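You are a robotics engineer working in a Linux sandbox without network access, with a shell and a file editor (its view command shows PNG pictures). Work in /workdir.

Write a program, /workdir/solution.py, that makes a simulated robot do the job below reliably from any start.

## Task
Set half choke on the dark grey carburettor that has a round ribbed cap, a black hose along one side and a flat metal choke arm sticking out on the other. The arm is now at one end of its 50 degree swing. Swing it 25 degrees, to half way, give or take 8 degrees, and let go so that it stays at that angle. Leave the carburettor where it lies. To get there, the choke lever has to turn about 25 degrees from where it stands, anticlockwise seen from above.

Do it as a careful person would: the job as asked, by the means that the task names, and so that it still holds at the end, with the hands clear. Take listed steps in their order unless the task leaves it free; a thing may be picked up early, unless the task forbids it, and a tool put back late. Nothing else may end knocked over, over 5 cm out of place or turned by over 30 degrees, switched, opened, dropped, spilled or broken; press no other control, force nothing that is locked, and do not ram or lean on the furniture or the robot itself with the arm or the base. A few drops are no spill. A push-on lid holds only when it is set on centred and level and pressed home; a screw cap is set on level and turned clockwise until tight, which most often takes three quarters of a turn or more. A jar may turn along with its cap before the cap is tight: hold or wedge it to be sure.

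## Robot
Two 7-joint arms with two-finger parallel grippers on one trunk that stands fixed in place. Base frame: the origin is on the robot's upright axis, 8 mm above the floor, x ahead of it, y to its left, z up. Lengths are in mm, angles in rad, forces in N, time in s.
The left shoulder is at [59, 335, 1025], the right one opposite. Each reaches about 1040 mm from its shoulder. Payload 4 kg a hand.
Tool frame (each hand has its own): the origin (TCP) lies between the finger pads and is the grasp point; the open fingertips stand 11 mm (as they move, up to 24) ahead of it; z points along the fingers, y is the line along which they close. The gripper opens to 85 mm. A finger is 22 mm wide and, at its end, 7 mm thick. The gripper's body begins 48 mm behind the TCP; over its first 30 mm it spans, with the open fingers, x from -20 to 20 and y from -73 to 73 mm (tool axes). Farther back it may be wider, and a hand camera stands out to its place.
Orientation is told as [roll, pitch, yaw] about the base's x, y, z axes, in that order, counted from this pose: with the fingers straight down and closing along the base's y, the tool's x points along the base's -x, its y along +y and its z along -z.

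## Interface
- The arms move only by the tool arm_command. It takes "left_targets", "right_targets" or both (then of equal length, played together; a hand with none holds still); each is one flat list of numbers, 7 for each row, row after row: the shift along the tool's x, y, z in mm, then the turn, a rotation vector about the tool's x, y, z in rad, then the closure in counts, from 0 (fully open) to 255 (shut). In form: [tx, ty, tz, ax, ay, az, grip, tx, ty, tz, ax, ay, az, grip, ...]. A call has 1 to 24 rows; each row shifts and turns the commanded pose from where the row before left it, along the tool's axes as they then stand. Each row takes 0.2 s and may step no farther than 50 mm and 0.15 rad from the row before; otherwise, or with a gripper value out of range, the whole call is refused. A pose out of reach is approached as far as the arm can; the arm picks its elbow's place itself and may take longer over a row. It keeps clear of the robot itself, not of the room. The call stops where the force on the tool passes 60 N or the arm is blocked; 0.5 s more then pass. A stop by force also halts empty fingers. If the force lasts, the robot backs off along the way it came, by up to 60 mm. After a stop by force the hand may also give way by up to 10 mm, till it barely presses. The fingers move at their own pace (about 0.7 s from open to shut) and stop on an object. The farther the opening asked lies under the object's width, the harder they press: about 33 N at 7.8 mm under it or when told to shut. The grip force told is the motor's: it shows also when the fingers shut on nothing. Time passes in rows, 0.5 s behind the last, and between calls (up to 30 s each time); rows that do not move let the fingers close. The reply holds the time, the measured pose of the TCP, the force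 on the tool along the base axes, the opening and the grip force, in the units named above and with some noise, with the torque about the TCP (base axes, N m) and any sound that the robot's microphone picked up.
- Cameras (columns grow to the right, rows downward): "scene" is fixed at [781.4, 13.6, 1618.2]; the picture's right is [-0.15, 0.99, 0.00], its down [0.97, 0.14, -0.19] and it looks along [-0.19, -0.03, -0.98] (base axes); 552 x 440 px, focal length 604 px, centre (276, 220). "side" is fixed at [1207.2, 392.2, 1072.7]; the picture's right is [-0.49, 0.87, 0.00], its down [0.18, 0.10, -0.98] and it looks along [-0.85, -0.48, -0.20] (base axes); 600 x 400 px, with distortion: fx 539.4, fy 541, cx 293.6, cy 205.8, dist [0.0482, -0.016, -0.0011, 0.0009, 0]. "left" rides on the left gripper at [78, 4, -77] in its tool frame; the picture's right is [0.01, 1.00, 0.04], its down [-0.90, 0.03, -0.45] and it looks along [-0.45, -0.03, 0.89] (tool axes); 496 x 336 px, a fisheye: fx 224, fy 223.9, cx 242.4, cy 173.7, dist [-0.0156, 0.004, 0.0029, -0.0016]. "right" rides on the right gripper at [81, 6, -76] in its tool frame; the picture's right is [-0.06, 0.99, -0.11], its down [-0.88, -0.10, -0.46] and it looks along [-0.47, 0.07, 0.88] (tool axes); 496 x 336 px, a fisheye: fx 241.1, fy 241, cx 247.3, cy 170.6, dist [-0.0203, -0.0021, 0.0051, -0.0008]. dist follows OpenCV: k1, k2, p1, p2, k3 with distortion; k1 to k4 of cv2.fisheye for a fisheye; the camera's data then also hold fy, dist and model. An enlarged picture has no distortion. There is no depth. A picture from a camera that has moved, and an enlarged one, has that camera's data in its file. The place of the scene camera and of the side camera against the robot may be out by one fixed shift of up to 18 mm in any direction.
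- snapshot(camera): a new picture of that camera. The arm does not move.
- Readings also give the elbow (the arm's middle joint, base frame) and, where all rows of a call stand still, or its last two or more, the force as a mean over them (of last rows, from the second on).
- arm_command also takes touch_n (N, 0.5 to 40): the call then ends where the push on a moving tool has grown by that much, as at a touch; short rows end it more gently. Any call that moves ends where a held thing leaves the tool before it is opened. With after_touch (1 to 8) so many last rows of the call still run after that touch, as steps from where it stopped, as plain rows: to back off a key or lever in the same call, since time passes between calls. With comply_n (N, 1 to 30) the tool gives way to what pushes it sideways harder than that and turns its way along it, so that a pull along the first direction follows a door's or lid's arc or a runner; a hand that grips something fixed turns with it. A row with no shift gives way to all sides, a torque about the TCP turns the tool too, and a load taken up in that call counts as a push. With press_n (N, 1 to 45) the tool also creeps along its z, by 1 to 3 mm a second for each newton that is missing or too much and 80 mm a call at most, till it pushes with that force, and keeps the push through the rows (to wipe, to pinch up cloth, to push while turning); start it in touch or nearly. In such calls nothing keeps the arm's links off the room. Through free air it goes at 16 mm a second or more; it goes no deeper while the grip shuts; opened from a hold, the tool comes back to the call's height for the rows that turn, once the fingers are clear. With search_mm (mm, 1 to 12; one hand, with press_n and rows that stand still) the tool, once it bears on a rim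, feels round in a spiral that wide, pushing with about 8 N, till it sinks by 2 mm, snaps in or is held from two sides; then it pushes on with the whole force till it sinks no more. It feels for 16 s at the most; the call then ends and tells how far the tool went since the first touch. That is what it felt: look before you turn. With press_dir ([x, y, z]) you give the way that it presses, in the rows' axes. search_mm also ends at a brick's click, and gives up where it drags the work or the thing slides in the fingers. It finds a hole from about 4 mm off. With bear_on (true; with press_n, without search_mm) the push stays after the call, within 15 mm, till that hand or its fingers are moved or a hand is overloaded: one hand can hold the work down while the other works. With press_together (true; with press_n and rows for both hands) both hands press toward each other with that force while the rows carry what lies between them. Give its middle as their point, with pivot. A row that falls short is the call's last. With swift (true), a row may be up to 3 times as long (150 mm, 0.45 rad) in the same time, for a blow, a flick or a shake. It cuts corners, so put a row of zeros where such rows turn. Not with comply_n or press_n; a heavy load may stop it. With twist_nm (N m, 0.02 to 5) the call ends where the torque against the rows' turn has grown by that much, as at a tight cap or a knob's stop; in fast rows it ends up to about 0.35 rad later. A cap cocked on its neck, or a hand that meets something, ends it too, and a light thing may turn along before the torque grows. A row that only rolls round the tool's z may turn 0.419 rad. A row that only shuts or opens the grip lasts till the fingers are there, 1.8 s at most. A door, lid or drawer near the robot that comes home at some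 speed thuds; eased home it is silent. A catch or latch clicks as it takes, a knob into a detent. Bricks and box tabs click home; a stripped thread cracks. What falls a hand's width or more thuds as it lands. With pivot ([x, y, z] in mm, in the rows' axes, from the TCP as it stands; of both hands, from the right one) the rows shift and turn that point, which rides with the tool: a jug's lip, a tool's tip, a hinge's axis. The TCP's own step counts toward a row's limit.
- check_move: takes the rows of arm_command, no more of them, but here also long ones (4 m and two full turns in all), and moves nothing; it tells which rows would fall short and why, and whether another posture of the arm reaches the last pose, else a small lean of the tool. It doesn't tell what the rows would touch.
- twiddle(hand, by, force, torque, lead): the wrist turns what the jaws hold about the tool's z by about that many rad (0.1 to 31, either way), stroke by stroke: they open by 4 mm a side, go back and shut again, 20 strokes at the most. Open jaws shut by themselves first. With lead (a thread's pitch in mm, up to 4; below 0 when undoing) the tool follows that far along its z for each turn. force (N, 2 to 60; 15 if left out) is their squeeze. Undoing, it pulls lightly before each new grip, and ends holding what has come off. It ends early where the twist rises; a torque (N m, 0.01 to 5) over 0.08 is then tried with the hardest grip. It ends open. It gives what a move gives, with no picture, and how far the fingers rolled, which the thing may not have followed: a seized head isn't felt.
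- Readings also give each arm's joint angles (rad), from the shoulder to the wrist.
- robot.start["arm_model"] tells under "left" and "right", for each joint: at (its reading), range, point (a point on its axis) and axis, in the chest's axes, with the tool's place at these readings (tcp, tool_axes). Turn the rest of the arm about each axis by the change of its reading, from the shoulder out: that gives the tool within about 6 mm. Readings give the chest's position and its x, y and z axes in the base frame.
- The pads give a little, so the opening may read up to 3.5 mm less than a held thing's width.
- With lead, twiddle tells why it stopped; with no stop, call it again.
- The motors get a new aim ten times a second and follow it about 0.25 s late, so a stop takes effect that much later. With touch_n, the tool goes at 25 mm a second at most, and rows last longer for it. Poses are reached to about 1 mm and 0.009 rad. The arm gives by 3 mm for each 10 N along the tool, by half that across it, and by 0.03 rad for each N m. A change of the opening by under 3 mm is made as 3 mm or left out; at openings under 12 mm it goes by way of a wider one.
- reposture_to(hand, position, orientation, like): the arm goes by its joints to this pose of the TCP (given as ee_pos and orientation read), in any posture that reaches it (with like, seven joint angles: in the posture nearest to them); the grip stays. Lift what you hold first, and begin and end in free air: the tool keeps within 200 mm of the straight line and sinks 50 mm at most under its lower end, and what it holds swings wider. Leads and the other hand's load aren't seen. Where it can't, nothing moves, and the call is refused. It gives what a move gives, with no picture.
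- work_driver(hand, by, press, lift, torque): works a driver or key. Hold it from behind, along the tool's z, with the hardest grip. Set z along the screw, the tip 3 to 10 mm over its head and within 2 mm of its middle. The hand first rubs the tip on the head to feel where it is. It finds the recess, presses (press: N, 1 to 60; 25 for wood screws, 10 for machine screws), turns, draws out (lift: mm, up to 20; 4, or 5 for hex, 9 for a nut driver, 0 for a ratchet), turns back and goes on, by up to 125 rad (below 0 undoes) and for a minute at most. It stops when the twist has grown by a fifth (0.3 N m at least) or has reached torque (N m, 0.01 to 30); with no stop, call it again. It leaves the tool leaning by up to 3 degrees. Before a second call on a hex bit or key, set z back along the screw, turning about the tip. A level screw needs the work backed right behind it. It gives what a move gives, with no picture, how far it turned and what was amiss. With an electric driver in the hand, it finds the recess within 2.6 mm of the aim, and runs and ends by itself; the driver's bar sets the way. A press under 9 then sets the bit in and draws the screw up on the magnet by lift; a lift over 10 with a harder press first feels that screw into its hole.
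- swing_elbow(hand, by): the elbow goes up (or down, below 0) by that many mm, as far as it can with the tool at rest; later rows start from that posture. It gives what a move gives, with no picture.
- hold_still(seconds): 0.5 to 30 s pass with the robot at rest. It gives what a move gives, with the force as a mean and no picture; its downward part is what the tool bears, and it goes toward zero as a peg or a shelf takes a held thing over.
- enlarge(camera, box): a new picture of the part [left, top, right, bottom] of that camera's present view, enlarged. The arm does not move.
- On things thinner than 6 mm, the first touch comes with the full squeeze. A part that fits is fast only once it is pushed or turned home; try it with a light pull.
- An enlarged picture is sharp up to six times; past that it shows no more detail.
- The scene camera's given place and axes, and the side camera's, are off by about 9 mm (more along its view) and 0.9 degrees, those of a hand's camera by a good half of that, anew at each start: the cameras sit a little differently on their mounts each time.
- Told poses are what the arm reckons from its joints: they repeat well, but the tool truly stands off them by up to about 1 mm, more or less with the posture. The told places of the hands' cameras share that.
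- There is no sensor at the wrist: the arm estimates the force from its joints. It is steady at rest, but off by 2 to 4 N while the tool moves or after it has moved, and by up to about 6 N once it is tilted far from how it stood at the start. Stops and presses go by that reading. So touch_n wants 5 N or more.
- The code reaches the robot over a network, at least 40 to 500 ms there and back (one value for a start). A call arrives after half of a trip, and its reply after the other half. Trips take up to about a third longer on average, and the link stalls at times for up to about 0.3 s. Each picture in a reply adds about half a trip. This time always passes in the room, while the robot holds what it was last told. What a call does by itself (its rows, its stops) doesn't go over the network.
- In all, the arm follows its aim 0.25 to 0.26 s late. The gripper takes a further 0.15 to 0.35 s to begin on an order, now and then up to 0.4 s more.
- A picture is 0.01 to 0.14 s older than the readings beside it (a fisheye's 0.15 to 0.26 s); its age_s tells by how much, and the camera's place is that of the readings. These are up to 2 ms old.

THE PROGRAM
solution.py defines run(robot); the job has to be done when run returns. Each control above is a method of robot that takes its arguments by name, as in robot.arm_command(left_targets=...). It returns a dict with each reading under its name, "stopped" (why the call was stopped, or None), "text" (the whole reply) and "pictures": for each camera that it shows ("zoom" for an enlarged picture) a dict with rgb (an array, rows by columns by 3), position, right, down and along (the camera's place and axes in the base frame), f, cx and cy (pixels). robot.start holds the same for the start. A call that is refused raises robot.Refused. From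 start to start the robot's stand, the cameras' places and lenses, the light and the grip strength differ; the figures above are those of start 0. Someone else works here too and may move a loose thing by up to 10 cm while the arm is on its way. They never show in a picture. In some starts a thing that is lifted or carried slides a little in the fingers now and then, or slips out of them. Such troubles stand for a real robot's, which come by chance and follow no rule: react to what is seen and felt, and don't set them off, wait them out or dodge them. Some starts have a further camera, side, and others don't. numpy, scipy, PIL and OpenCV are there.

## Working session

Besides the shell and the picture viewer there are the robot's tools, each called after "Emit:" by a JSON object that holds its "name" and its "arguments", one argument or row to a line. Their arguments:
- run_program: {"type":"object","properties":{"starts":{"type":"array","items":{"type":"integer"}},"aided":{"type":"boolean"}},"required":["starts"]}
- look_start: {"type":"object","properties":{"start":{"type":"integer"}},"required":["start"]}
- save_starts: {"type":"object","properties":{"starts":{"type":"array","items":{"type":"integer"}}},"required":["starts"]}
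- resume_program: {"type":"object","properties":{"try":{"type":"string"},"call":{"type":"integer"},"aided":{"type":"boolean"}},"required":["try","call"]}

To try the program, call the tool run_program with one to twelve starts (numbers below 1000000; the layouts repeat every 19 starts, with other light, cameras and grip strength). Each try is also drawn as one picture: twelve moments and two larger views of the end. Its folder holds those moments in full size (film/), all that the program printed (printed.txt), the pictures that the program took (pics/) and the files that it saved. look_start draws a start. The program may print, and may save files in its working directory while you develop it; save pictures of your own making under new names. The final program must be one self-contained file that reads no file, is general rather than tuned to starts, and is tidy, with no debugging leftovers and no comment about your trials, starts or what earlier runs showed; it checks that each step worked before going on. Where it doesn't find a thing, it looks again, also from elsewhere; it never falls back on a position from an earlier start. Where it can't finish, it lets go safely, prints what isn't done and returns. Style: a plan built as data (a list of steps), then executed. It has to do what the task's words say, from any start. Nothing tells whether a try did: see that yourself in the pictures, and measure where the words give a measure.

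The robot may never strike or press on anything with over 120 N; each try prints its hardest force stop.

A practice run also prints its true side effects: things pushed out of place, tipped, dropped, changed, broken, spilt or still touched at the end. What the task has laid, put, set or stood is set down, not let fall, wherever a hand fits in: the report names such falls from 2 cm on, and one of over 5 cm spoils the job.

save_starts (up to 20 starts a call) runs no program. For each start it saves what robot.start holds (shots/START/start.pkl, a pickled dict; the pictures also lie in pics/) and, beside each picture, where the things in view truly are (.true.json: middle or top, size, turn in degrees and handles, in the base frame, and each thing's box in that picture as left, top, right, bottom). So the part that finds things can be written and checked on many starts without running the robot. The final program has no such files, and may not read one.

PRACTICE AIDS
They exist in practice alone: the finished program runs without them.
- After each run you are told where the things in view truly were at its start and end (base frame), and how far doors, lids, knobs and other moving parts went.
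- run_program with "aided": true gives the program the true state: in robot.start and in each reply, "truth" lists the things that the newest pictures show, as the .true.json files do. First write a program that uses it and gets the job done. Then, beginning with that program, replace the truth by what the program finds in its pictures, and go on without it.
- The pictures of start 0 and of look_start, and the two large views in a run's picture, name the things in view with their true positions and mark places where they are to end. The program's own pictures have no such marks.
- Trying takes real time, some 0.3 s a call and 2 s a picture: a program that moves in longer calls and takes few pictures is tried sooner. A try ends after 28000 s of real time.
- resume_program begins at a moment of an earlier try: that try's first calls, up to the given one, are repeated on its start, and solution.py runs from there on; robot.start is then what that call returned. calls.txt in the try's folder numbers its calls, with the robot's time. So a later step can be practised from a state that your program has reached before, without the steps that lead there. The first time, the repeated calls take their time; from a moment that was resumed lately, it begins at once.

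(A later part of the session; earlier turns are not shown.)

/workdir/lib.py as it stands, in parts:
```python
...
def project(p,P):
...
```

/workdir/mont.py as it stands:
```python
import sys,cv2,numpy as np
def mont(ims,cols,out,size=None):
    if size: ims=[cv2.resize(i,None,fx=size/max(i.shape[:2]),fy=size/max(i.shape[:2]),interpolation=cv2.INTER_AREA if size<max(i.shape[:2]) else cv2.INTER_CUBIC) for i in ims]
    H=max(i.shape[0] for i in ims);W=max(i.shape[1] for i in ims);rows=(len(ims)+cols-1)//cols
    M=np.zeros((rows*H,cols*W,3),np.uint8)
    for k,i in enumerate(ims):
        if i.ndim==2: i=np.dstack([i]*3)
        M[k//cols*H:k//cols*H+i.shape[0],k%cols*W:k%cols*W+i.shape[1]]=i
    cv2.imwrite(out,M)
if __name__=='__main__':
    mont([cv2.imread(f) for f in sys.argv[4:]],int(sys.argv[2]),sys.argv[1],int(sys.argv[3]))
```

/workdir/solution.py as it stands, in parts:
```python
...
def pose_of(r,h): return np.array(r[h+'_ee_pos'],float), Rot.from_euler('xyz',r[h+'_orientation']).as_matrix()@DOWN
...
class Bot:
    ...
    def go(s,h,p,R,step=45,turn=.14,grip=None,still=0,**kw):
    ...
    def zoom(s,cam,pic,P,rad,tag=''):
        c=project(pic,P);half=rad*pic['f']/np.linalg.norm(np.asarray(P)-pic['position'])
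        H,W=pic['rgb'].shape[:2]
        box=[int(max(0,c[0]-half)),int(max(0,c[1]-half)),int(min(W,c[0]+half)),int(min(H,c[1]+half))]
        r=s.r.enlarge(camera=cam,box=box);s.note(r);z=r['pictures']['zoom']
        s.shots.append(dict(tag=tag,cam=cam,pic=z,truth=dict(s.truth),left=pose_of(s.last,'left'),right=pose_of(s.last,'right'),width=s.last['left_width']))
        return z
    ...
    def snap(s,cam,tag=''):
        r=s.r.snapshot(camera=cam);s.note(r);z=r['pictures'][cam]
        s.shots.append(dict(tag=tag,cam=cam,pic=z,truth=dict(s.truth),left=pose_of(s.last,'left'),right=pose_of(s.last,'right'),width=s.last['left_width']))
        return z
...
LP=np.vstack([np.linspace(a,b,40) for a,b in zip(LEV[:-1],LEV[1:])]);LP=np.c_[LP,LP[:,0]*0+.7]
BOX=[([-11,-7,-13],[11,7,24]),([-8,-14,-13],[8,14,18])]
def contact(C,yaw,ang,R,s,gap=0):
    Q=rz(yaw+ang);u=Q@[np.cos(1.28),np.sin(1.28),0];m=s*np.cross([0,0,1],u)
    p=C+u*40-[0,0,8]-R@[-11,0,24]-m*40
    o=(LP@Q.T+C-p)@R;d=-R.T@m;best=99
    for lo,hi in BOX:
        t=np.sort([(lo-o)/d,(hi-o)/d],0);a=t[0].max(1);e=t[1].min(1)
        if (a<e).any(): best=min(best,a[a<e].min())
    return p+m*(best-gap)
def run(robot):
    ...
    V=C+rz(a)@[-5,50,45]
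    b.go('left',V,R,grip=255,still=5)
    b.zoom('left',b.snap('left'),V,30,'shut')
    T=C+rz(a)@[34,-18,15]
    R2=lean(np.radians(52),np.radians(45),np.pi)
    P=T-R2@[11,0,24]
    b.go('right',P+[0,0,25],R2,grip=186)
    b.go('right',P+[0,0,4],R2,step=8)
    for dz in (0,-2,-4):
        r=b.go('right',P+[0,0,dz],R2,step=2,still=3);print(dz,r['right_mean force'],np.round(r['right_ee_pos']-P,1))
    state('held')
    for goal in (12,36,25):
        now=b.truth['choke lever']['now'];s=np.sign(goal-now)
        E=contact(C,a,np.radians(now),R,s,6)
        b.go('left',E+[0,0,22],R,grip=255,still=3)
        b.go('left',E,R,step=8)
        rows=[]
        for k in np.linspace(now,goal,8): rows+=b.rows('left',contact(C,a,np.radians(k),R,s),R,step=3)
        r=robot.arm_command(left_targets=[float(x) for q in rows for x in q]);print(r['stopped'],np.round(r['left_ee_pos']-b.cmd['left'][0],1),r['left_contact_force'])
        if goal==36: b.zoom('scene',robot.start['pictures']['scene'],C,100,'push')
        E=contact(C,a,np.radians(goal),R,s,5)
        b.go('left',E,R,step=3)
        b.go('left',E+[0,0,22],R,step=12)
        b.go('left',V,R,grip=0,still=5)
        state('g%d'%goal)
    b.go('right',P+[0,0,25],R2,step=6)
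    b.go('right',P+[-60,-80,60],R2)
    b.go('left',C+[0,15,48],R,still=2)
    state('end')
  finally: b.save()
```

Emit:
{"name": "run_program", "arguments": {
  "starts": [2,5,6,7,11,14],
  "aided": true
}}

```text
start 2: the program ran to its end; ended at 87 s after 51 calls; force stops 0; side effects: none; picture: runs/006_start2/film.png
truly, at the start (base frame, mm): choke lever middle [807.0, 62.0, 833.0], turned to 0.0 degrees (shut 0.0, open 50.0); ribbed carburettor cap middle [777.0, 22.0, 808.0], turned -83.0 degrees; idle screw middle [804.0, -3.0, 816.0], turned to 0.0 degrees (shut 0.0, open 720.0); wire brush middle [844.0, 366.0, 796.0], turned -40.0 degrees; choke plate middle [839.0, 27.0, 833.0], turned to 0.0 degrees (shut 0.0, open 85.0); slide in the throat middle [829.0, 27.0, 808.0], slid to 0.0 (shut 0.0, open 1.0); lever-choke carburettor middle [832.0, 31.0, 812.0], turned -83.0 degrees
truly, at the end (base frame, mm): choke lever middle [796.0, 61.0, 833.0], turned to 30.4 degrees (shut 0.0, open 50.0); choke plate middle [839.0, 27.0, 833.0], turned to 51.6 degrees (shut 0.0, open 85.0); slide in the throat middle [829.0, 27.0, 808.0], slid to 0.0 (shut 0.0, open 1.0); ribbed carburettor cap middle [777.0, 22.0, 808.0], turned -83.0 degrees; idle screw middle [804.0, -3.0, 816.0], turned to 0.0 degrees (shut 0.0, open 720.0); lever-choke carburettor middle [832.0, 31.0, 812.0], turned -83.0 degrees; paper offcut middle [1085.0, -16.0, 800.0], its own corners [[1043.0, 28.0, 792.0], [1085.0, -63.0, 776.0], [1107.0, -49.0, 796.0], [1106.0, 27.0, 833.0]], 100% lying open; wire brush middle [844.0, 366.0, 796.0], turned -40.0 degrees; white wrapping paper middle [1122.0, 112.0, 796.0], its own corners [[1047.0, 172.0, 776.0],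 [1041.0, 43.0, 783.0], [1179.0, 37.0, 817.0], [1189.0, 197.0, 782.0]], 100% lying open; clutch pulley middle [1132.0, 28.0, 798.0], turned -83.0 degrees; small float bowl middle [1056.0, 390.0, 788.0], turned -59.0 degrees
truly, parts that move: choke lever turns from 0 (shut) to 50 (open) degrees: 0 at the start, 0 to 31.2 on the way, 30.4 at the end; idle screw turns from 0 (shut) to 720 (open) degrees: 0 at the start, 0 to 0 on the way, 0 at the end; choke plate turns from 0 (shut) to 85 (open) degrees: 0 at the start, 0 to 53.1 on the way, 51.6 at the end; slide in the throat slides from 0 (shut) to 1 (open) mm: 0 at the start, 0 to 0 on the way, 0 at the end
ready left 11.5 None [ 0.  -0.2 -0.2] [-0.2  0.3 -0.4  1.9 -0.3  0.4  0.7]
ready right 25.1 None [ 0.2 -0.3  0.2] [-0.4  0.3 -0.4  1.9 -0.6  0.6 -1.9]
high 0.0 [803.0, 41.0, 833.0] [0.0, 0.0] -83.0 [2.5, -2.8, 2.2]
low 0.0 [803.0, 41.0, 833.0] [0.0, 0.0] -83.0 [2.6, -2.9, 2.2]
0 [3.96, -1.97, 2.31] [-0.3  0.1 -0. ]
-2 [4.45, -2.04, 3.86] [-0.1  0.1 -0.5]
-4 [3.71, -2.41, 5.84] [ 0.  -0.  -0.5]
held 0.0 [803.0, 41.0, 833.0] [0.0, 0.0] -83.0 [3.7, -2.5, 6.1]
None [ 0.3 -0.5  0.8] [0.3, -0.1, 2.3]
g12 6.1 [803.0, 41.0, 833.0] [0.0, 0.0] -83.0 [3.6, -2.7, 6.2]
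None [-0.3  0.3  1.1] [-0.9, -0.2, 0.0]
g36 31.2 [803.0, 41.0, 833.0] [0.0, 0.0] -83.0 [3.4, -2.6, 6.1]
None [-1.  -0.6  1.1] [-0.3, 0.7, 0.6]
g25 30.4 [803.0, 41.0, 833.0] [0.0, 0.0] -83.0 [3.5, -2.7, 6.3]
end 30.4 [803.0, 41.0, 833.0] [0.0, 0.0] -83.0 [3.0, -2.1, 0.5]

start 5: the program ran to its end; ended at 72 s after 51 calls; force stops 0; side effects: none; picture: runs/006_start5/film.png
truly, at the start (base frame, mm): choke lever middle [796.0, 38.0, 841.0], turned to 0.0 degrees (shut 0.0, open 50.0); ribbed carburettor cap middle [765.0, -2.0, 816.0], turned -84.0 degrees; idle screw middle [793.0, -27.0, 824.0], turned to 0.0 degrees (shut 0.0, open 720.0); wire brush middle [819.0, 390.0, 804.0], turned -105.0 degrees; choke plate middle [828.0, 2.0, 841.0], turned to 0.0 degrees (shut 0.0, open 85.0)
truly, at the end (base frame, mm): choke lever middle [788.0, 38.0, 841.0], turned to 20.5 degrees (shut 0.0, open 50.0); choke plate middle [828.0, 2.0, 841.0], turned to 34.8 degrees (shut 0.0, open 85.0); slide in the throat middle [818.0, 2.0, 816.0], slid to 0.0 (shut 0.0, open 1.0); ribbed carburettor cap middle [765.0, -2.0, 816.0], turned -84.0 degrees; idle screw middle [793.0, -27.0, 824.0], turned to 0.0 degrees (shut 0.0, open 720.0); lever-choke carburettor middle [821.0, 6.0, 820.0], turned -84.0 degrees; paper offcut middle [1073.0, -44.0, 808.0], its own corners [[1031.0, 0.0, 800.0], [1072.0, -91.0, 784.0], [1094.0, -77.0, 804.0], [1095.0, -1.0, 841.0]], 100% lying open; white wrapping paper middle [1112.0, 84.0, 804.0], its own corners [[1038.0, 144.0, 784.0], [1029.0, 16.0, 790.0], [1168.0, 8.0, 825.0], [1180.0, 168.0, 790.0]], 100% lying open; wire brush middle [819.0, 390.0, 804.0], turned -105.0 degrees; clutch pulley middle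 [1121.0, -1.0, 805.0], turned -84.0 degrees; small cleaning brush middle [941.0, 413.0, 792.0], turned -100.0 degrees
truly, parts that move: choke lever turns from 0 (shut) to 50 (open) degrees: 0 at the start, 0 to 20.8 on the way, 20.5 at the end; idle screw turns from 0 (shut) to 720 (open) degrees: 0 at the start, 0 to 0 on the way, 0 at the end; choke plate turns from 0 (shut) to 85 (open) degrees: 0 at the start, 0 to 35.4 on the way, 34.8 at the end; slide in the throat slides from 0 (shut) to 1 (open) mm: 0 at the start, 0 to 0 on the way, 0 at the end
ready left 6.0 None [0.2 0.3 0.5] [-0.2  0.3 -0.4  1.9 -0.3  0.4  0.7]
ready right 19.3 None [0.1 0.1 0.5] [-0.4  0.3 -0.4  1.9 -0.6  0.6 -1.9]
high 0.0 [792.0, 17.0, 841.0] [0.0, 0.0] -84.0 [1.0, -0.3, -1.5]
low 0.0 [792.0, 17.0, 841.0] [0.0, 0.0] -84.0 [1.3, -0.5, -2.3]
0 [1.98, -1.19, 0.59] [0.4 0.2 0.4]
-2 [2.26, -2.64, 2.86] [ 0.5 -0.  -0.2]
-4 [1.35, -2.89, 5.2] [ 0.5 -0.  -0.2]
held 0.0 [792.0, 17.0, 841.0] [0.0, 0.0] -84.0 [1.4, -2.7, 5.1]
None [0.2 0.4 0.3] [1.8, -1.3, -0.8]
g12 0.6 [792.0, 17.0, 841.0] [0.0, 0.0] -84.0 [1.5, -3.1, 5.3]
None [ 0.4 -0.3  0.9] [2.0, -1.8, 0.1]
g36 20.5 [792.0, 17.0, 841.0] [0.0, 0.0] -84.0 [1.5, -3.1, 5.1]
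None [ 0.5 -0.   0.4] [1.3, -0.1, -1.9]
g25 20.5 [792.0, 17.0, 841.0] [0.0, 0.0] -84.0 [1.8, -3.2, 5.3]
end 20.5 [792.0, 17.0, 841.0] [0.0, 0.0] -84.0 [1.2, -1.1, -1.1]

start 6: the program ran to its end; ended at 72 s after 51 calls; force stops 0; side effects: none; picture: runs/006_start6/film.png
truly, at the start (base frame, mm): choke lever middle [749.0, 26.0, 840.0], turned to 0.0 degrees (shut 0.0, open 50.0); wire brush middle [786.0, 349.0, 803.0], turned -111.0 degrees; small cleaning brush middle [909.0, 386.0, 791.0], turned -70.0 degrees; ribbed carburettor cap middle [717.0, -12.0, 815.0], turned -86.0 degrees; idle screw middle [743.0, -39.0, 823.0], turned to 0.0 degrees (shut 0.0, open 720.0); choke plate middle [779.0, -10.0, 840.0], turned to 0.0 degrees (shut 0.0, open 85.0); slide in the throat middle [769.0, -10.0, 815.0], slid to 0.0 (shut 0.0, open 1.0); lever-choke carburettor middle [772.0, -7.0, 819.0], turned -86.0 degrees
truly, at the end (base frame, mm): choke lever middle [739.0, 26.0, 840.0], turned to 27.3 degrees (shut 0.0, open 50.0); choke plate middle [779.0, -10.0, 840.0], turned to 46.5 degrees (shut 0.0, open 85.0); slide in the throat middle [769.0, -10.0, 815.0], slid to 0.0 (shut 0.0, open 1.0); ribbed carburettor cap middle [717.0, -12.0, 815.0], turned -86.0 degrees; idle screw middle [743.0, -39.0, 823.0], turned to 0.0 degrees (shut 0.0, open 720.0); lever-choke carburettor middle [772.0, -7.0, 819.0], turned -86.0 degrees; paper offcut middle [1023.0, -66.0, 807.0], its own corners [[983.0, -21.0, 799.0], [1020.0, -114.0, 783.0], [1043.0, -101.0, 803.0], [1046.0, -25.0, 840.0]], 100% lying open; wire brush middle [786.0, 349.0, 803.0], turned -111.0 degrees; white wrapping paper middle [1067.0, 60.0, 803.0], its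 own corners [[995.0, 123.0, 783.0], [981.0, -5.0, 789.0], [1119.0, -19.0, 824.0], [1138.0, 140.0, 789.0]], 100% lying open; clutch pulley middle [1072.0, -26.0, 804.0], turned -86.0 degrees; small cleaning brush middle [909.0, 386.0, 791.0], turned -70.0 degrees; small float bowl middle [985.0, 378.0, 795.0], turned 26.0 degrees
truly, parts that move: choke lever turns from 0 (shut) to 50 (open) degrees: 0 at the start, 0 to 28 on the way, 27.3 at the end; idle screw turns from 0 (shut) to 720 (open) degrees: 0 at the start, 0 to 0 on the way, 0 at the end; choke plate turns from 0 (shut) to 85 (open) degrees: 0 at the start, 0 to 47.6 on the way, 46.5 at the end; slide in the throat slides from 0 (shut) to 1 (open) mm: 0 at the start, 0 to 0 on the way, 0 at the end
ready left 10.8 None [-0.4  0.2  0.3] [-0.2  0.3 -0.4  1.9 -0.3  0.4  0.7]
ready right 24.2 None [ 0.  -0.1 -0.2] [-0.3  0.3 -0.4  1.9 -0.6  0.6 -1.9]
high 0.0 [744.0, 5.0, 840.0] [0.0, 0.0] -86.0 [1.1, -0.3, 0.3]
low 0.0 [744.0, 5.0, 840.0] [0.0, 0.0] -86.0 [0.4, 0.2, 0.5]
0 [0.72, -1.41, 1.86] [-0.1  0.4  0.5]
-2 [1.31, -0.41, 4.01] [ 0.1  0.5 -0.2]
-4 [0.36, -0.88, 6.76] [ 0.1  0.5 -0.3]
held 0.0 [744.0, 5.0, 840.0] [0.0, 0.0] -86.0 [0.2, -0.8, 6.8]
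None [0.2 0.  0.3] [3.2, -5.0, 0.9]
g12 6.3 [744.0, 5.0, 840.0] [0.0, 0.0] -86.0 [0.3, -0.9, 6.8]
None [-0.1 -0.3  1.7] [2.3, -3.4, 3.0]
g36 27.3 [744.0, 5.0, 840.0] [0.0, 0.0] -86.0 [0.4, -0.7, 6.9]
None [-0.2  0.1  0.8] [-0.2, -2.5, -0.3]
g25 27.3 [744.0, 6.0, 840.0] [0.0, 0.0] -86.0 [0.4, -0.7, 6.8]
end 27.3 [744.0, 6.0, 840.0] [0.0, 0.0] -86.0 [0.7, -0.1, 0.8]

start 7: the program ran to its end; ended at 74 s after 51 calls; force stops 0; side effects: none; picture: runs/006_start7/film.png
truly, at the start (base frame, mm): choke lever middle [788.0, -40.0, 846.0], turned to 0.0 degrees (shut 0.0, open 50.0); ribbed carburettor cap middle [754.0, -76.0, 821.0], turned -90.0 degrees; idle screw middle [779.0, -104.0, 829.0], turned to 0.0 degrees (shut 0.0, open 720.0); choke plate middle [817.0, -78.0, 846.0], turned to 0.0 degrees (shut 0.0, open 85.0); slide in the throat middle [807.0, -77.0, 821.0], slid to 0.0 (shut 0.0, open 1.0); lever-choke carburettor middle [810.0, -74.0, 825.0], turned -90.0 degrees
truly, at the end (base frame, mm): choke lever middle [778.0, -39.0, 846.0], turned to 28.4 degrees (shut 0.0, open 50.0); choke plate middle [817.0, -78.0, 846.0], turned to 48.2 degrees (shut 0.0, open 85.0); slide in the throat middle [807.0, -77.0, 821.0], slid to 0.0 (shut 0.0, open 1.0); ribbed carburettor cap middle [754.0, -76.0, 821.0], turned -90.0 degrees; idle screw middle [779.0, -104.0, 829.0], turned to 0.0 degrees (shut 0.0, open 720.0); lever-choke carburettor middle [810.0, -74.0, 825.0], turned -90.0 degrees; paper offcut middle [1056.0, -148.0, 813.0], its own corners [[1019.0, -100.0, 806.0], [1051.0, -195.0, 789.0], [1074.0, -184.0, 809.0], [1082.0, -108.0, 847.0]], 100% lying open; wire brush middle [851.0, 270.0, 809.0], turned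 -65.0 degrees; white wrapping paper middle [1108.0, -25.0, 809.0], its own corners [[1040.0, 42.0, 789.0], [1019.0, -84.0, 796.0], [1155.0, -106.0, 831.0], [1184.0, 52.0, 796.0]], 100% lying open; clutch pulley middle [1108.0, -110.0, 811.0], turned -90.0 degrees; small float bowl middle [1076.0, 247.0, 801.0], turned 23.0 degrees; small cleaning brush middle [967.0, 320.0, 798.0], turned -73.0 degrees
truly, parts that move: choke lever turns from 0 (shut) to 50 (open) degrees: 0 at the start, 0 to 29.8 on the way, 28.4 at the end; idle screw turns from 0 (shut) to 720 (open) degrees: 0 at the start, 0 to 0 on the way, 0 at the end; choke plate turns from 0 (shut) to 85 (open) degrees: 0 at the start, 0 to 50.6 on the way, 48.2 at the end; slide in the throat slides from 0 (shut) to 1 (open) mm: 0 at the start, 0 to 0 on the way, 0 at the end
ready left 6.5 None [-0.2  0.3  0.3] [-0.2  0.3 -0.3  1.9 -0.4  0.4  0.7]
ready right 19.7 None [-0.6  0.1  0.1] [-0.3  0.3 -0.4  1.9 -0.6  0.6 -1.9]
high 0.0 [783.0, -60.0, 846.0] [0.0, 0.0] -90.0 [-2.9, -0.7, -1.1]
low 0.0 [783.0, -60.0, 846.0] [0.0, 0.0] -90.0 [-3.4, 0.4, -0.8]
0 [-5.15, 1.31, -1.0] [0.2 0.  0.8]
-2 [-5.7, 1.22, 1.09] [0.2 0.  0.7]
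-4 [-6.57, 0.93, 3.17] [ 0.2 -0.1  0.7]
held 0.0 [783.0, -60.0, 846.0] [0.0, 0.0] -90.0 [-6.7, 0.9, 3.2]
None [0.2 0.4 0.4] [2.3, -1.1, 0.1]
g12 5.9 [783.0, -60.0, 846.0] [0.0, 0.0] -90.0 [-6.4, 1.0, 3.1]
None [-0.4 -0.2  1.2] [1.8, -1.2, 2.3]
g36 29.8 [783.0, -60.0, 846.0] [0.0, 0.0] -90.0 [-6.2, 1.0, 3.4]
None [-0.9  0.7  1.1] [0.9, -2.4, -0.3]
g25 28.4 [783.0, -60.0, 846.0] [0.0, 0.0] -90.0 [-6.2, 1.1, 3.3]
end 28.4 [783.0, -60.0, 846.0] [0.0, 0.0] -90.0 [-2.8, 3.5, -1.7]

start 11: the program ran to its end; ended at 73 s after 51 calls; force stops 0; side effects: none; picture: runs/006_start11/film.png
truly, at the start (base frame, mm): choke lever middle [764.0, 55.0, 837.0], turned to 0.0 degrees (shut 0.0, open 50.0); ribbed carburettor cap middle [732.0, 17.0, 812.0], turned -87.0 degrees; idle screw middle [757.0, -10.0, 820.0], turned to 0.0 degrees (shut 0.0, open 720.0); choke plate middle [794.0, 18.0, 837.0], turned to 0.0 degrees (shut 0.0, open 85.0); slide in the throat middle [784.0, 18.0, 812.0], slid to 0.0 (shut 0.0, open 1.0); lever-choke carburettor middle [787.0, 22.0, 816.0], turned -87.0 degrees; wire brush middle [821.0, 381.0, 800.0], turned -67.0 degrees
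truly, at the end (base frame, mm): choke lever middle [754.0, 55.0, 837.0], turned to 27.2 degrees (shut 0.0, open 50.0); choke plate middle [794.0, 18.0, 837.0], turned to 46.2 degrees (shut 0.0, open 85.0); slide in the throat middle [784.0, 18.0, 812.0], slid to 0.0 (shut 0.0, open 1.0); ribbed carburettor cap middle [732.0, 17.0, 812.0], turned -87.0 degrees; idle screw middle [757.0, -10.0, 820.0], turned to 0.0 degrees (shut 0.0, open 720.0); lever-choke carburettor middle [787.0, 22.0, 816.0], turned -87.0 degrees; paper offcut middle [1037.0, -40.0, 803.0], its own corners [[997.0, 6.0, 796.0], [1034.0, -88.0, 780.0], [1056.0, -75.0, 800.0], [1061.0, 1.0, 837.0]], 100% lying open; wire brush middle [821.0, 381.0, 800.0], turned -67.0 degrees; white wrapping paper middle [1082.0, 85.0, 800.0], its own corners [[1011.0, 149.0, 780.0], [996.0, 21.0, 786.0], [1134.0, 6.0, 821.0], [1155.0, 165.0, 786.0]], 100% lying open; clutch pulley middle [1087.0, 0.0, 801.0], turned -87.0 degrees; small float bowl middle [968.0, 373.0, 792.0], turned -75.0 degrees; small cleaning brush middle [902.0, 446.0, 788.0], turned -86.0 degrees
truly, parts that move: choke lever turns from 0 (shut) to 50 (open) degrees: 0 at the start, 0 to 27.4 on the way, 27.2 at the end; idle screw turns from 0 (shut) to 720 (open) degrees: 0 at the start, 0 to 0 on the way, 0 at the end; choke plate turns from 0 (shut) to 85 (open) degrees: 0 at the start, 0 to 46.5 on the way, 46.2 at the end; slide in the throat slides from 0 (shut) to 1 (open) mm: 0 at the start, 0 to 0 on the way, 0 at the end
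ready left 5.9 None [-0.5  0.2  0.4] [-0.2  0.3 -0.4  1.8 -0.3  0.4  0.7]
ready right 19.4 None [-0.1  0.1 -0.4] [-0.4  0.3 -0.4  1.9 -0.6  0.6 -1.9]
high 0.0 [759.0, 34.0, 837.0] [0.0, 0.0] -87.0 [0.8, -0.4, 0.6]
low 0.0 [759.0, 34.0, 837.0] [0.0, 0.0] -87.0 [0.8, 0.1, 0.9]
0 [1.13, -1.26, 1.61] [-0.2  0.   0.3]
-2 [0.98, -0.91, 3.78] [0.1 0.  0.1]
-4 [-0.36, -1.54, 6.27] [0.2 0.  0.1]
held 0.0 [759.0, 34.0, 837.0] [0.0, 0.0] -87.0 [-0.4, -1.5, 6.5]
None [-0.   0.1  0.6] [2.2, 1.3, 1.1]
g12 5.8 [759.0, 34.0, 837.0] [0.0, 0.0] -87.0 [0.4, -1.1, 6.1]
None [ 0.4 -0.4  1.4] [3.2, 0.6, 2.7]
g36 27.2 [759.0, 34.0, 837.0] [0.0, 0.0] -87.0 [0.4, -1.2, 6.0]
None [-0.9  0.5  0.6] [0.7, 2.4, 0.3]
g25 27.2 [759.0, 34.0, 837.0] [0.0, 0.0] -87.0 [0.6, -1.0, 6.1]
end 27.2 [759.0, 34.0, 837.0] [0.0, 0.0] -87.0 [1.4, 0.6, 1.1]

start 14: the program ran to its end; ended at 66 s after 51 calls; force stops 0; side effects: none; picture: runs/006_start14/film.png
truly, at the start (base frame, mm): choke lever middle [736.0, -16.0, 830.0], turned to 0.0 degrees (shut 0.0, open 50.0); idle screw middle [724.0, -80.0, 813.0], turned to 0.0 degrees (shut 0.0, open 720.0); ribbed carburettor cap middle [700.0, -51.0, 805.0], turned -92.0 degrees; choke plate middle [763.0, -55.0, 830.0], turned to 0.0 degrees (shut 0.0, open 85.0); wire brush middle [810.0, 313.0, 793.0], turned -111.0 degrees; slide in the throat middle [753.0, -54.0, 805.0], slid to 0.0 (shut 0.0, open 1.0); lever-choke carburettor middle [756.0, -51.0, 809.0], turned -92.0 degrees
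truly, at the end (base frame, mm): choke lever middle [727.0, -15.0, 830.0], turned to 24.3 degrees (shut 0.0, open 50.0); choke plate middle [762.0, -55.0, 830.0], turned to 41.4 degrees (shut 0.0, open 85.0); slide in the throat middle [753.0, -54.0, 805.0], slid to 0.0 (shut 0.0, open 1.0); ribbed carburettor cap middle [700.0, -51.0, 805.0], turned -92.0 degrees; idle screw middle [724.0, -80.0, 813.0], turned to 0.0 degrees (shut 0.0, open 720.0); lever-choke carburettor middle [756.0, -51.0, 809.0], turned -92.0 degrees; paper offcut middle [999.0, -135.0, 796.0], its own corners [[964.0, -86.0, 789.0], [992.0, -182.0, 773.0], [1016.0, -171.0, 792.0], [1027.0, -96.0, 830.0]], 100% lying open; wire brush middle [810.0, 313.0, 793.0], turned -111.0 degrees; white wrapping paper middle [1056.0, -14.0, 793.0], its own corners [[990.0, 56.0, 773.0], [964.0, -70.0, 779.0], [1100.0, -97.0, 814.0], [1135.0, 59.0, 779.0]], 100% lying open; clutch pulley middle [1052.0, -99.0, 794.0], turned -92.0 degrees; small float bowl middle [989.0, 260.0, 785.0], turned -69.0 degrees; small cleaning brush middle [905.0, 367.0, 781.0], turned -85.0 degrees
truly, parts that move: choke lever turns from 0 (shut) to 50 (open) degrees: 0 at the start, 0 to 24.9 on the way, 24.3 at the end; idle screw turns from 0 (shut) to 720 (open) degrees: 0 at the start, 0 to 0 on the way, 0 at the end; choke plate turns from 0 (shut) to 85 (open) degrees: 0 at the start, 0 to 42.3 on the way, 41.4 at the end; slide in the throat slides from 0 (shut) to 1 (open) mm: 0 at the start, 0 to 0 on the way, 0 at the end
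ready left 5.8 None [0.3 0.5 0. ] [-0.2  0.3 -0.4  1.9 -0.3  0.4  0.7]
ready right 19.0 None [ 0.1 -0.1 -0.2] [-0.4  0.3 -0.4  1.9 -0.6  0.6 -1.9]
high 0.0 [729.0, -36.0, 830.0] [0.0, 0.0] -92.0 [0.7, -0.6, -2.1]
low 0.0 [729.0, -36.0, 830.0] [0.0, 0.0] -92.0 [1.0, -1.2, -1.8]
0 [1.65, -1.23, -1.36] [-0.3 -0.3  0.1]
-2 [1.43, -0.89, 0.0] [ 0.  -0.4 -0.6]
-4 [0.6, -1.29, 2.98] [ 0.  -0.4 -0.6]
held 0.0 [729.0, -36.0, 830.0] [0.0, 0.0] -92.0 [0.5, -1.0, 3.0]
None [0.2 0.4 0.5] [0.3, -0.2, 0.6]
g12 5.8 [729.0, -36.0, 830.0] [0.0, 0.0] -92.0 [0.8, -1.4, 3.1]
None [ 0.6 -0.1  1.4] [-0.2, 1.0, 1.7]
g36 24.3 [729.0, -36.0, 830.0] [0.0, 0.0] -92.0 [0.8, -1.5, 3.2]
None [1.  0.3 0.1] [-0.3, 0.5, 0.3]
g25 24.3 [729.0, -36.0, 830.0] [0.0, 0.0] -92.0 [0.6, -1.2, 3.1]
end 24.3 [729.0, -36.0, 830.0] [0.0, 0.0] -92.0 [0.2, 0.1, -3.0]
```

```bash
cd /workdir; python3 - <<'E'
import pickle
from mont import *
from lib import *
ims=[];i2=[];i3=[]
for st in (2,5,6,7,11,14):
    S=pickle.load(open(f'runs/006_start{st}/shots.pkl','rb'))
    for s in S:
        if s['tag']=='push':
            c=project(s['pic'],np.array(s['truth']['choke lever']['handles'][0])).astype(int)
            ims.append(s['pic']['rgb'][max(0,c[1]-110):c[1]+110,c[0]-110:c[0]+110,::-1]);print(st,s['truth']['choke lever']['now'],s['left'][0]-s['truth']['choke lever']['pivot'],s['width'])
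        if s['tag']=='g36': i2.append(s['pic']['rgb'][...,::-1])
        if s['tag']=='shut': i3.append(s['pic']['rgb'][...,::-1])
mont(ims+i2+i3,6,'my/m.png',340)
E
```

```text
2 31.2 [18.  43.8 18.3] 0.0
5 20.8 [21.  41.4 17.6] 0.0
6 28.0 [18.9 42.6 18. ] 0.0
7 29.8 [21.3 40.9 17.4] 0.0
11 27.4 [20.1 42.9 17.8] 0.0
14 24.9 [23.  40.1 17.6] 0.0
```

View /workdir/my/m.png

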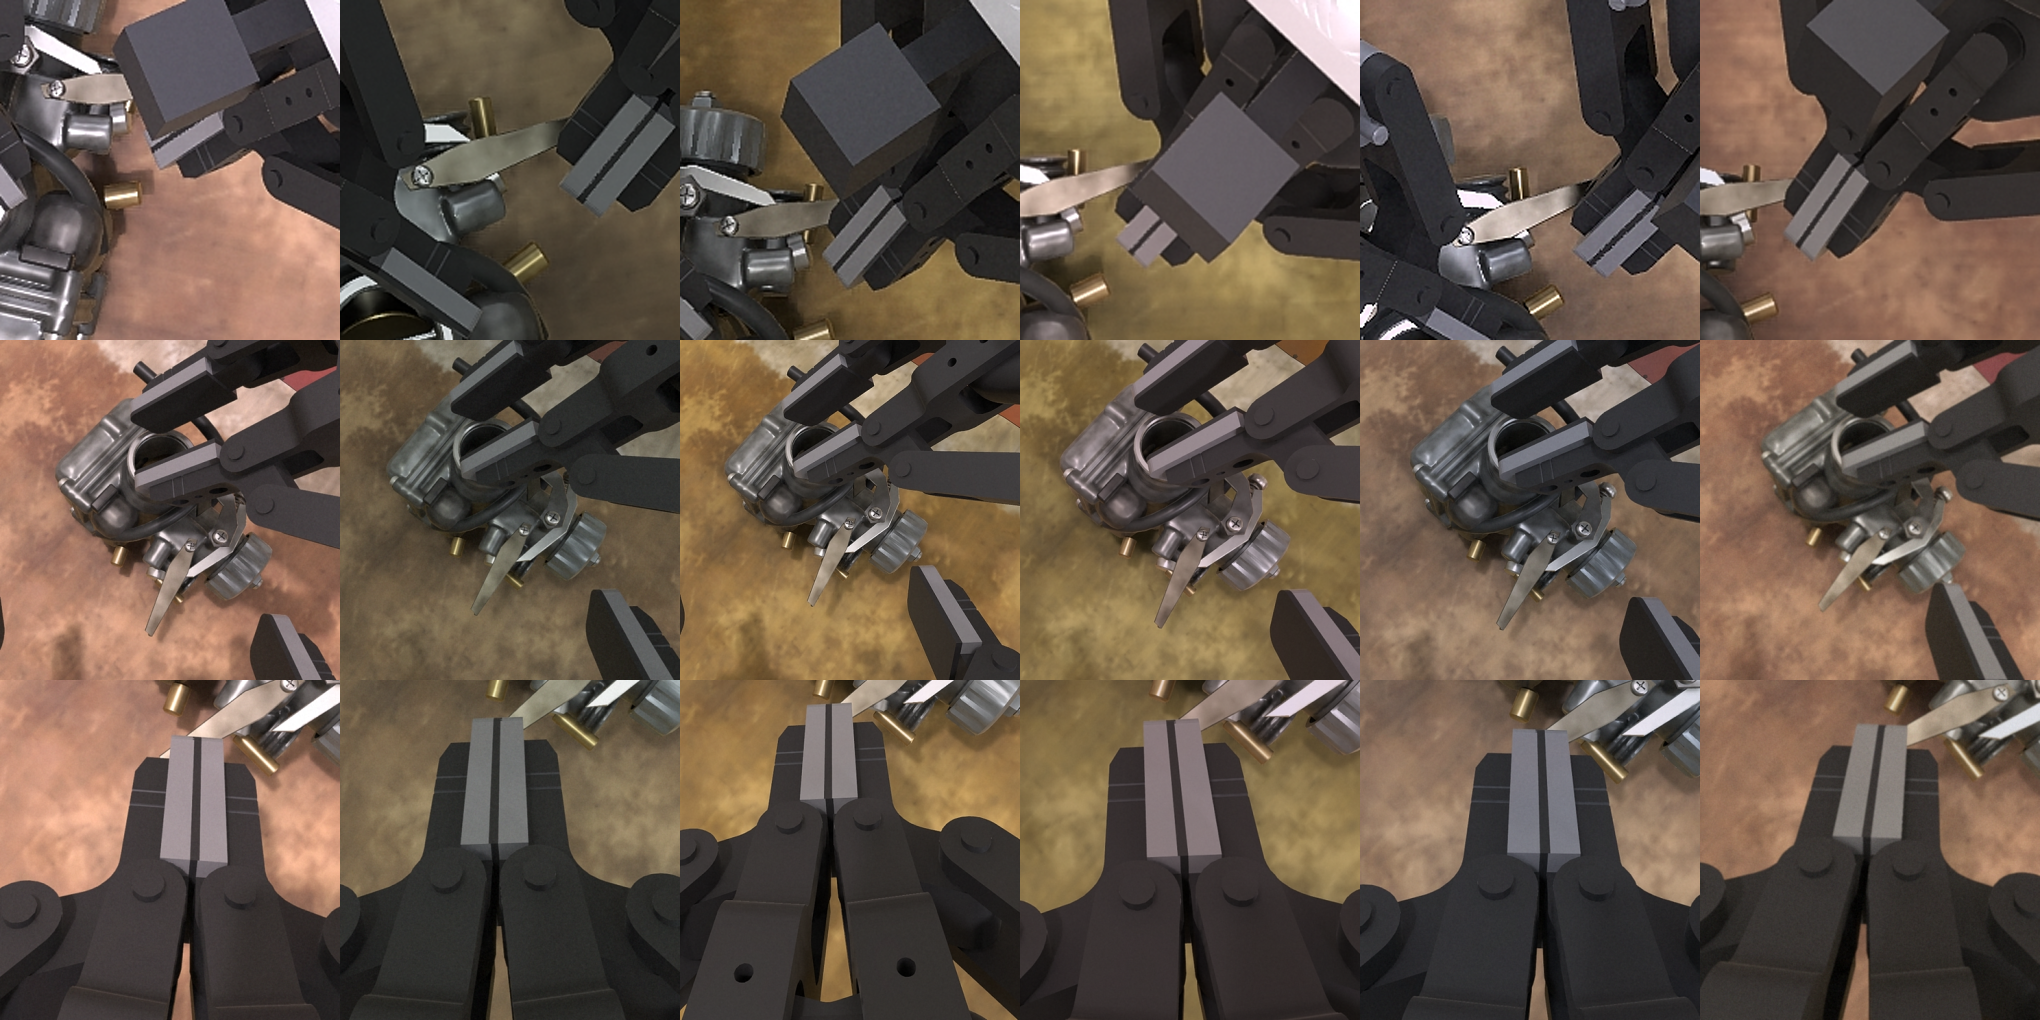

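```bash
cd /workdir; python3 - <<'E'
s=open('solution.py').read()
a=s.index("    for goal in (12,36,25):");e=s.index("    b.go('right',P+[0,0,25],R2,step=6)")
s=s[:a]+'''    log=[]
    for goal,r0,dep in ((12,40,8),(26,36,8),(40,36,11),(28,36,8),(14,32,8),(4,36,11),(25,33,8)):
        now=b.truth['choke lever']['now'];s=np.sign(goal-now)
        E=contact(C,a,np.radians(now),R,s,6,r0,dep)
        b.go('left',E+[0,0,22],R,grip=255,still=3)
        r=b.go('left',E,R,step=8,still=3);F0=np.array(r['left_mean force']);o=[]
        for k in np.linspace(now,goal,4):
            r=b.go('left',contact(C,a,np.radians(k),R,s,0,r0,dep),R,step=1.5,still=3)
            b.zoom('side',robot.start['pictures']['side'],C+[5,36,0],25,'side')
            t=b.truth['choke lever']['now'];o.append(round(float((k-t)*s),1))
            log.append((goal,r0,dep,s,k,t,pose_of(r,'left'),b.cmd['left'],C,a))
        print(goal,r0,dep,'lag',o,np.round(r['left_ee_pos']-b.cmd['left'][0],1),np.round(r['left_mean force']-F0,1))
        E=contact(C,a,np.radians(goal),R,s,5,r0,dep)
        b.go('left',E,R,step=3)
        b.go('left',E+[0,0,22],R,step=12)
        b.snap('left')
    pickle.dump(log,open('log.pkl','wb'))
'''+s[e:]
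s=s.replace("gap=0):","gap=0,r0=40,dep=8):").replace("C+u*40-[0,0,8]","C+u*r0-[0,0,dep]").replace(",([-8,-14,-13],[8,14,18])]","]").replace("for dz in (0,-2,-4):","for dz in (-8,):")
open('solution.py','w').write(s)
E
```

```text
(no output)
```

Emit:
{"name": "run_program", "arguments": {
  "starts": [5,12,18],
  "aided": true
}}

```text
start 5: the program ran to its end; ended at 135 s after 115 calls; force stops 0; side effects: none; picture: runs/007_start5/film.png
truly, at the start (base frame, mm): choke lever middle [796.0, 38.0, 841.0], turned to 0.0 degrees (shut 0.0, open 50.0); ribbed carburettor cap middle [765.0, -2.0, 816.0], turned -84.0 degrees; idle screw middle [793.0, -27.0, 824.0], turned to 0.0 degrees (shut 0.0, open 720.0); wire brush middle [819.0, 390.0, 804.0], turned -105.0 degrees; choke plate middle [828.0, 2.0, 841.0], turned to 0.0 degrees (shut 0.0, open 85.0)
truly, at the end (base frame, mm): choke lever middle [789.0, 38.0, 841.0], turned to 18.1 degrees (shut 0.0, open 50.0); choke plate middle [828.0, 3.0, 841.0], turned to 30.8 degrees (shut 0.0, open 85.0); slide in the throat middle [818.0, 2.0, 816.0], slid to 0.0 (shut 0.0, open 1.0); ribbed carburettor cap middle [765.0, -2.0, 816.0], turned -84.0 degrees; idle screw middle [793.0, -27.0, 824.0], turned to 0.0 degrees (shut 0.0, open 720.0); lever-choke carburettor middle [821.0, 6.0, 820.0], turned -84.0 degrees; paper offcut middle [1073.0, -44.0, 808.0], its own corners [[1031.0, 0.0, 800.0], [1072.0, -91.0, 784.0], [1094.0, -77.0, 804.0], [1095.0, -1.0, 841.0]], 100% lying open; white wrapping paper middle [1112.0, 84.0, 804.0], its own corners [[1038.0, 144.0, 784.0], [1029.0, 16.0, 790.0], [1168.0, 8.0, 825.0], [1180.0, 168.0, 790.0]], 100% lying open; wire brush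 middle [819.0, 390.0, 804.0], turned -105.0 degrees; clutch pulley middle [1121.0, -1.0, 805.0], turned -84.0 degrees; small cleaning brush middle [941.0, 413.0, 792.0], turned -100.0 degrees
truly, parts that move: choke lever turns from 0 (shut) to 50 (open) degrees: 0 at the start, 0 to 40.8 on the way, 18.1 at the end; idle screw turns from 0 (shut) to 720 (open) degrees: 0 at the start, 0 to 0 on the way, 0 at the end; choke plate turns from 0 (shut) to 85 (open) degrees: 0 at the start, 0 to 69.4 on the way, 30.8 at the end; slide in the throat slides from 0 (shut) to 1 (open) mm: 0 at the start, 0 to 0 on the way, 0 at the end
ready left 6.0 None [0.2 0.3 0.5] [-0.2  0.3 -0.4  1.9 -0.3  0.4  0.7]
ready right 19.3 None [0.1 0.1 0.5] [-0.4  0.3 -0.4  1.9 -0.6  0.6 -1.9]
high 0.0 [792.0, 17.0, 841.0] [0.0, 0.0] -84.0 [1.7, -1.1, -0.7]
low 0.0 [792.0, 17.0, 841.0] [0.0, 0.0] -84.0 [2.1, -1.4, -1.3]
-8 [-2.22, -1.13, 7.84] [ 0.5 -0.1 -0.2]
held 0.0 [792.0, 17.0, 841.0] [0.0, 0.0] -84.0 [-2.2, -1.0, 7.9]
12 40 8 lag [0.0, 4.0, 6.4, 6.2] [ 0.4 -0.4  0.8] [ 1.9 -0.4  0.4]
26 36 8 lag [0.0, 6.4, 6.3, 5.9] [ 0.1 -0.2  0.7] [ 1.2 -1.  -0.6]
40 36 11 lag [0.0, 3.0, -0.7, -0.8] [-0.2  0.2  2. ] [ 0.8 -0.1 -0.5]
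28 36 8 lag [-0.0, 2.8, 2.7, 3.3] [-0.4  0.   1.7] [-0.2 -0.9  1.2]
14 32 8 lag [-0.0, 4.1, 4.8, 5.3] [-0.4  0.7  1. ] [-0.5 -0.7  2. ]
4 36 11 lag [-0.0, 4.6, 5.5, 4.9] [0.2 0.4 1.8] [-0.7  0.   0.3]
25 33 8 lag [0.0, 5.4, 8.4, 6.9] [ 0.1 -0.3  2.5] [ 0.8 -0.1 -0.5]
end 18.1 [792.0, 17.0, 841.0] [0.0, 0.0] -84.0 [2.7, -0.5, -0.6]

start 12: the program crashed; ended at 32 s after 17 calls; force stops 0; side effects: slide carb is still touched; picture: runs/007_start12/film.png
truly, at the start (base frame, mm): choke lever middle [809.0, 31.0, 834.0], turned to 0.0 degrees (shut 0.0, open 50.0); ribbed carburettor cap middle [777.0, -7.0, 809.0], turned -86.0 degrees; idle screw middle [804.0, -34.0, 817.0], turned to 0.0 degrees (shut 0.0, open 720.0); choke plate middle [840.0, -5.0, 834.0], turned to 0.0 degrees (shut 0.0, open 85.0); slide in the throat middle [830.0, -5.0, 809.0], slid to 0.0 (shut 0.0, open 1.0); wire brush middle [840.0, 370.0, 797.0], turned -101.0 degrees; lever-choke carburettor middle [833.0, -2.0, 813.0], turned -86.0 degrees
truly, at the end (base frame, mm): choke lever middle [809.0, 31.0, 834.0], turned to 0.0 degrees (shut 0.0, open 50.0); choke plate middle [840.0, -5.0, 834.0], turned to 0.0 degrees (shut 0.0, open 85.0); slide in the throat middle [830.0, -5.0, 809.0], slid to -0.0 (shut 0.0, open 1.0); lever-choke carburettor middle [833.0, -2.0, 813.0], turned -86.0 degrees; idle screw middle [804.0, -34.0, 817.0], turned to 0.0 degrees (shut 0.0, open 720.0); ribbed carburettor cap middle [777.0, -7.0, 809.0], turned -86.0 degrees; paper offcut middle [1083.0, -61.0, 801.0], its own corners [[1043.0, -15.0, 793.0], [1081.0, -109.0, 777.0], [1103.0, -95.0, 797.0], [1107.0, -19.0, 835.0]], 100% lying open; wire brush middle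 [840.0, 370.0, 797.0], turned -101.0 degrees; clutch pulley middle [1133.0, -20.0, 799.0], turned -86.0 degrees; white wrapping paper middle [1127.0, 65.0, 797.0], its own corners [[1055.0, 128.0, 777.0], [1042.0, 0.0, 784.0], [1180.0, -13.0, 819.0], [1198.0, 146.0, 784.0]], 100% lying open; small float bowl middle [1021.0, 325.0, 789.0], turned 16.0 degrees; small cleaning brush middle [969.0, 390.0, 786.0], turned -97.0 degrees; variator ramp plate middle [1265.0, 67.0, 784.0], turned -78.0 degrees
truly, parts that move: choke lever turns from 0 (shut) to 50 (open) degrees: 0 at the start, 0 to 0 on the way, 0 at the end; idle screw turns from 0 (shut) to 720 (open) degrees: 0 at the start, 0 to 0 on the way, 0 at the end; choke plate turns from 0 (shut) to 85 (open) degrees: 0 at the start, 0 to 0 on the way, 0 at the end; slide in the throat slides from 0 (shut) to 1 (open) mm: 0 at the start, 0 to 0 on the way, -0 at the end
ready left 6.2 None [-0.3  0.2  0.3] [-0.2  0.3 -0.4  1.9 -0.3  0.4  0.7]
ready right 19.6 None [0.  0.2 0. ] [-0.4  0.3 -0.4  1.9 -0.6  0.6 -1.9]
high 0.0 [805.0, 10.0, 834.0] [0.0, 0.0] -86.0 [2.3, 1.5, 0.4]
low 0.0 [805.0, 10.0, 834.0] [0.0, 0.0] -86.0 [1.7, 1.5, 0.3]
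time_s: 31.7
left_ee_pos: [796.5, 59.1, 879.8]
left_orientation: [-0.005, 0.735, 2.356]
left_contact_force: [-2.9, 3.3, 0.9]
left_mean force: [-2.98, 3.42, 0.77]
left_ft_torque: [-0.18, -0.38, -0.19]
left_width: 0.0
left_grip_force: 29.5
left_joint angles: [0.023, 0.969, -0.389, 1.197, -0.227, 0.401, 0.815]
left_elbow: [405.0, 328.0, 1265.1]
right_ee_pos: [834.9, -12.7, 874.5]
right_orientation: [-0.004, -0.794, 0.911]
right_contact_force: [-1.4, 2.1, 8.7]
right_mean force: [-1.46, 2.17, 8.59]
right_ft_torque: [-0.36, 0.06, 0.22]
right_width: 23.2
right_grip_force: 0.2
right_joint angles: [0.113, 1.098, -0.279, 0.925, -0.487, 0.569, -2.059]
right_elbow: [432.1, -293.0, 1218.0]
right joints allow a turn about the tool's z of: [1.222, -5.934]
chest position: [-0.3, 0.0, 1024.8]
chest axes: [[1.0, 0.0, 0.0003], [0.0, 1.0, 0.0], [-0.0003, 0.0, 1.0]]
Traceback (most recent call last):
  File "solution.py", line 107, in run
    r=b.go('right',P+[0,0,dz],R2,step=2,still=3);print(dz,r['right_mean force'],np.round(r['right_ee_pos']-P,1))
  File "solution.py", line 45, in go
    if not r['stopped'] and (np.linalg.norm(pp-p)>8 or np.linalg.norm(Rot.from_matrix(RR.T@R).as_rotvec())>.06) and 'press_n' not in kw: print(r['text']);raise RuntimeError('short')
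                                                                                                                                                          ^^^^^^^^^^^^^^^^^^^^^^^^^^^
RuntimeError: short

start 18: the program ran to its end; ended at 144 s after 115 calls; force stops 0; side effects: none; picture: runs/007_start18/film.png
truly, at the start (base frame, mm): choke lever middle [795.0, -55.0, 836.0], turned to 0.0 degrees (shut 0.0, open 50.0); ribbed carburettor cap middle [759.0, -89.0, 811.0], turned -94.0 degrees; idle screw middle [781.0, -119.0, 819.0], turned to 0.0 degrees (shut 0.0, open 720.0); choke plate middle [821.0, -95.0, 836.0], turned to 0.0 degrees (shut 0.0, open 85.0); slide in the throat middle [811.0, -94.0, 811.0], slid to 0.0 (shut 0.0, open 1.0); lever-choke carburettor middle [815.0, -91.0, 815.0], turned -94.0 degrees
truly, at the end (base frame, mm): choke lever middle [788.0, -53.0, 836.0], turned to 21.3 degrees (shut 0.0, open 50.0); choke plate middle [821.0, -95.0, 836.0], turned to 36.2 degrees (shut 0.0, open 85.0); slide in the throat middle [811.0, -94.0, 811.0], slid to 0.0 (shut 0.0, open 1.0); ribbed carburettor cap middle [759.0, -89.0, 811.0], turned -94.0 degrees; idle screw middle [781.0, -118.0, 819.0], turned to 0.0 degrees (shut 0.0, open 720.0); lever-choke carburettor middle [815.0, -91.0, 815.0], turned -94.0 degrees; paper offcut middle [1056.0, -181.0, 802.0], its own corners [[1021.0, -131.0, 795.0], [1047.0, -228.0, 779.0], [1071.0, -218.0, 798.0], [1084.0, -143.0, 836.0]], 100% lying open; white wrapping paper middle [1115.0, -61.0, 799.0], its own corners [[1051.0, 10.0, 779.0], [1022.0, -115.0, 785.0], [1157.0, -146.0, 820.0], [1196.0, 10.0, 785.0]], 100% lying open; wire brush middle [902.0,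 282.0, 799.0], turned -100.0 degrees; clutch pulley middle [1109.0, -147.0, 800.0], turned -94.0 degrees; small cleaning brush middle [1007.0, 249.0, 787.0], turned -85.0 degrees; small float bowl middle [1092.0, 221.0, 791.0], turned -58.0 degrees
truly, parts that move: choke lever turns from 0 (shut) to 50 (open) degrees: 0 at the start, 0 to 43 on the way, 21.3 at the end; idle screw turns from 0 (shut) to 720 (open) degrees: 0 at the start, 0 to 0 on the way, 0 at the end; choke plate turns from 0 (shut) to 85 (open) degrees: 0 at the start, 0 to 73.1 on the way, 36.2 at the end; slide in the throat slides from 0 (shut) to 1 (open) mm: 0 at the start, 0 to 0 on the way, 0 at the end
ready left 6.2 None [ 0.1 -0.1 -0.1] [-0.1  0.3 -0.3  1.9 -0.4  0.4  0.7]
ready right 19.9 None [ 0.  -0.3  0.1] [-0.4  0.3 -0.4  1.9 -0.6  0.6 -1.9]
high 0.0 [788.0, -75.0, 836.0] [0.0, 0.0] -94.0 [1.5, 1.0, -4.5]
low 0.0 [788.0, -75.0, 836.0] [0.0, 0.0] -94.0 [1.1, 0.6, -4.2]
-8 [-2.22, -2.68, 4.73] [ 0.2  0.2 -0.5]
held 0.0 [788.0, -75.0, 836.0] [0.0, 0.0] -94.0 [-2.4, -2.7, 4.9]
12 40 8 lag [0.0, 2.8, 3.2, 2.3] [ 0.1 -0.   0.7] [ 0.3 -0.3 -0.2]
26 36 8 lag [0.0, 4.6, 3.8, 0.3] [-0.5  0.7  1. ] [ 1.4 -1.  -0.2]
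40 36 11 lag [0.0, 0.2, -2.0, -3.0] [0.3 0.5 1.1] [ 2.7 -0.4 -2.1]
28 36 8 lag [-0.1, 4.2, 3.3, 4.1] [-0.5  0.7  1.4] [-1.  -1.2  1.4]
14 32 8 lag [-0.0, 4.5, 3.8, 4.3] [-0.4  1.1  0.9] [-2.1 -0.2  1.2]
4 36 11 lag [-0.0, 4.2, 5.1, 4.1] [0.1 0.4 1.8] [-2.5 -0.7 -2. ]
25 33 8 lag [0.0, 3.9, 2.6, 3.7] [0.  0.4 2.2] [ 1.1 -0.3 -0.5]
end 21.3 [788.0, -75.0, 836.0] [0.0, 0.0] -94.0 [-0.7, 0.1, -3.7]
```

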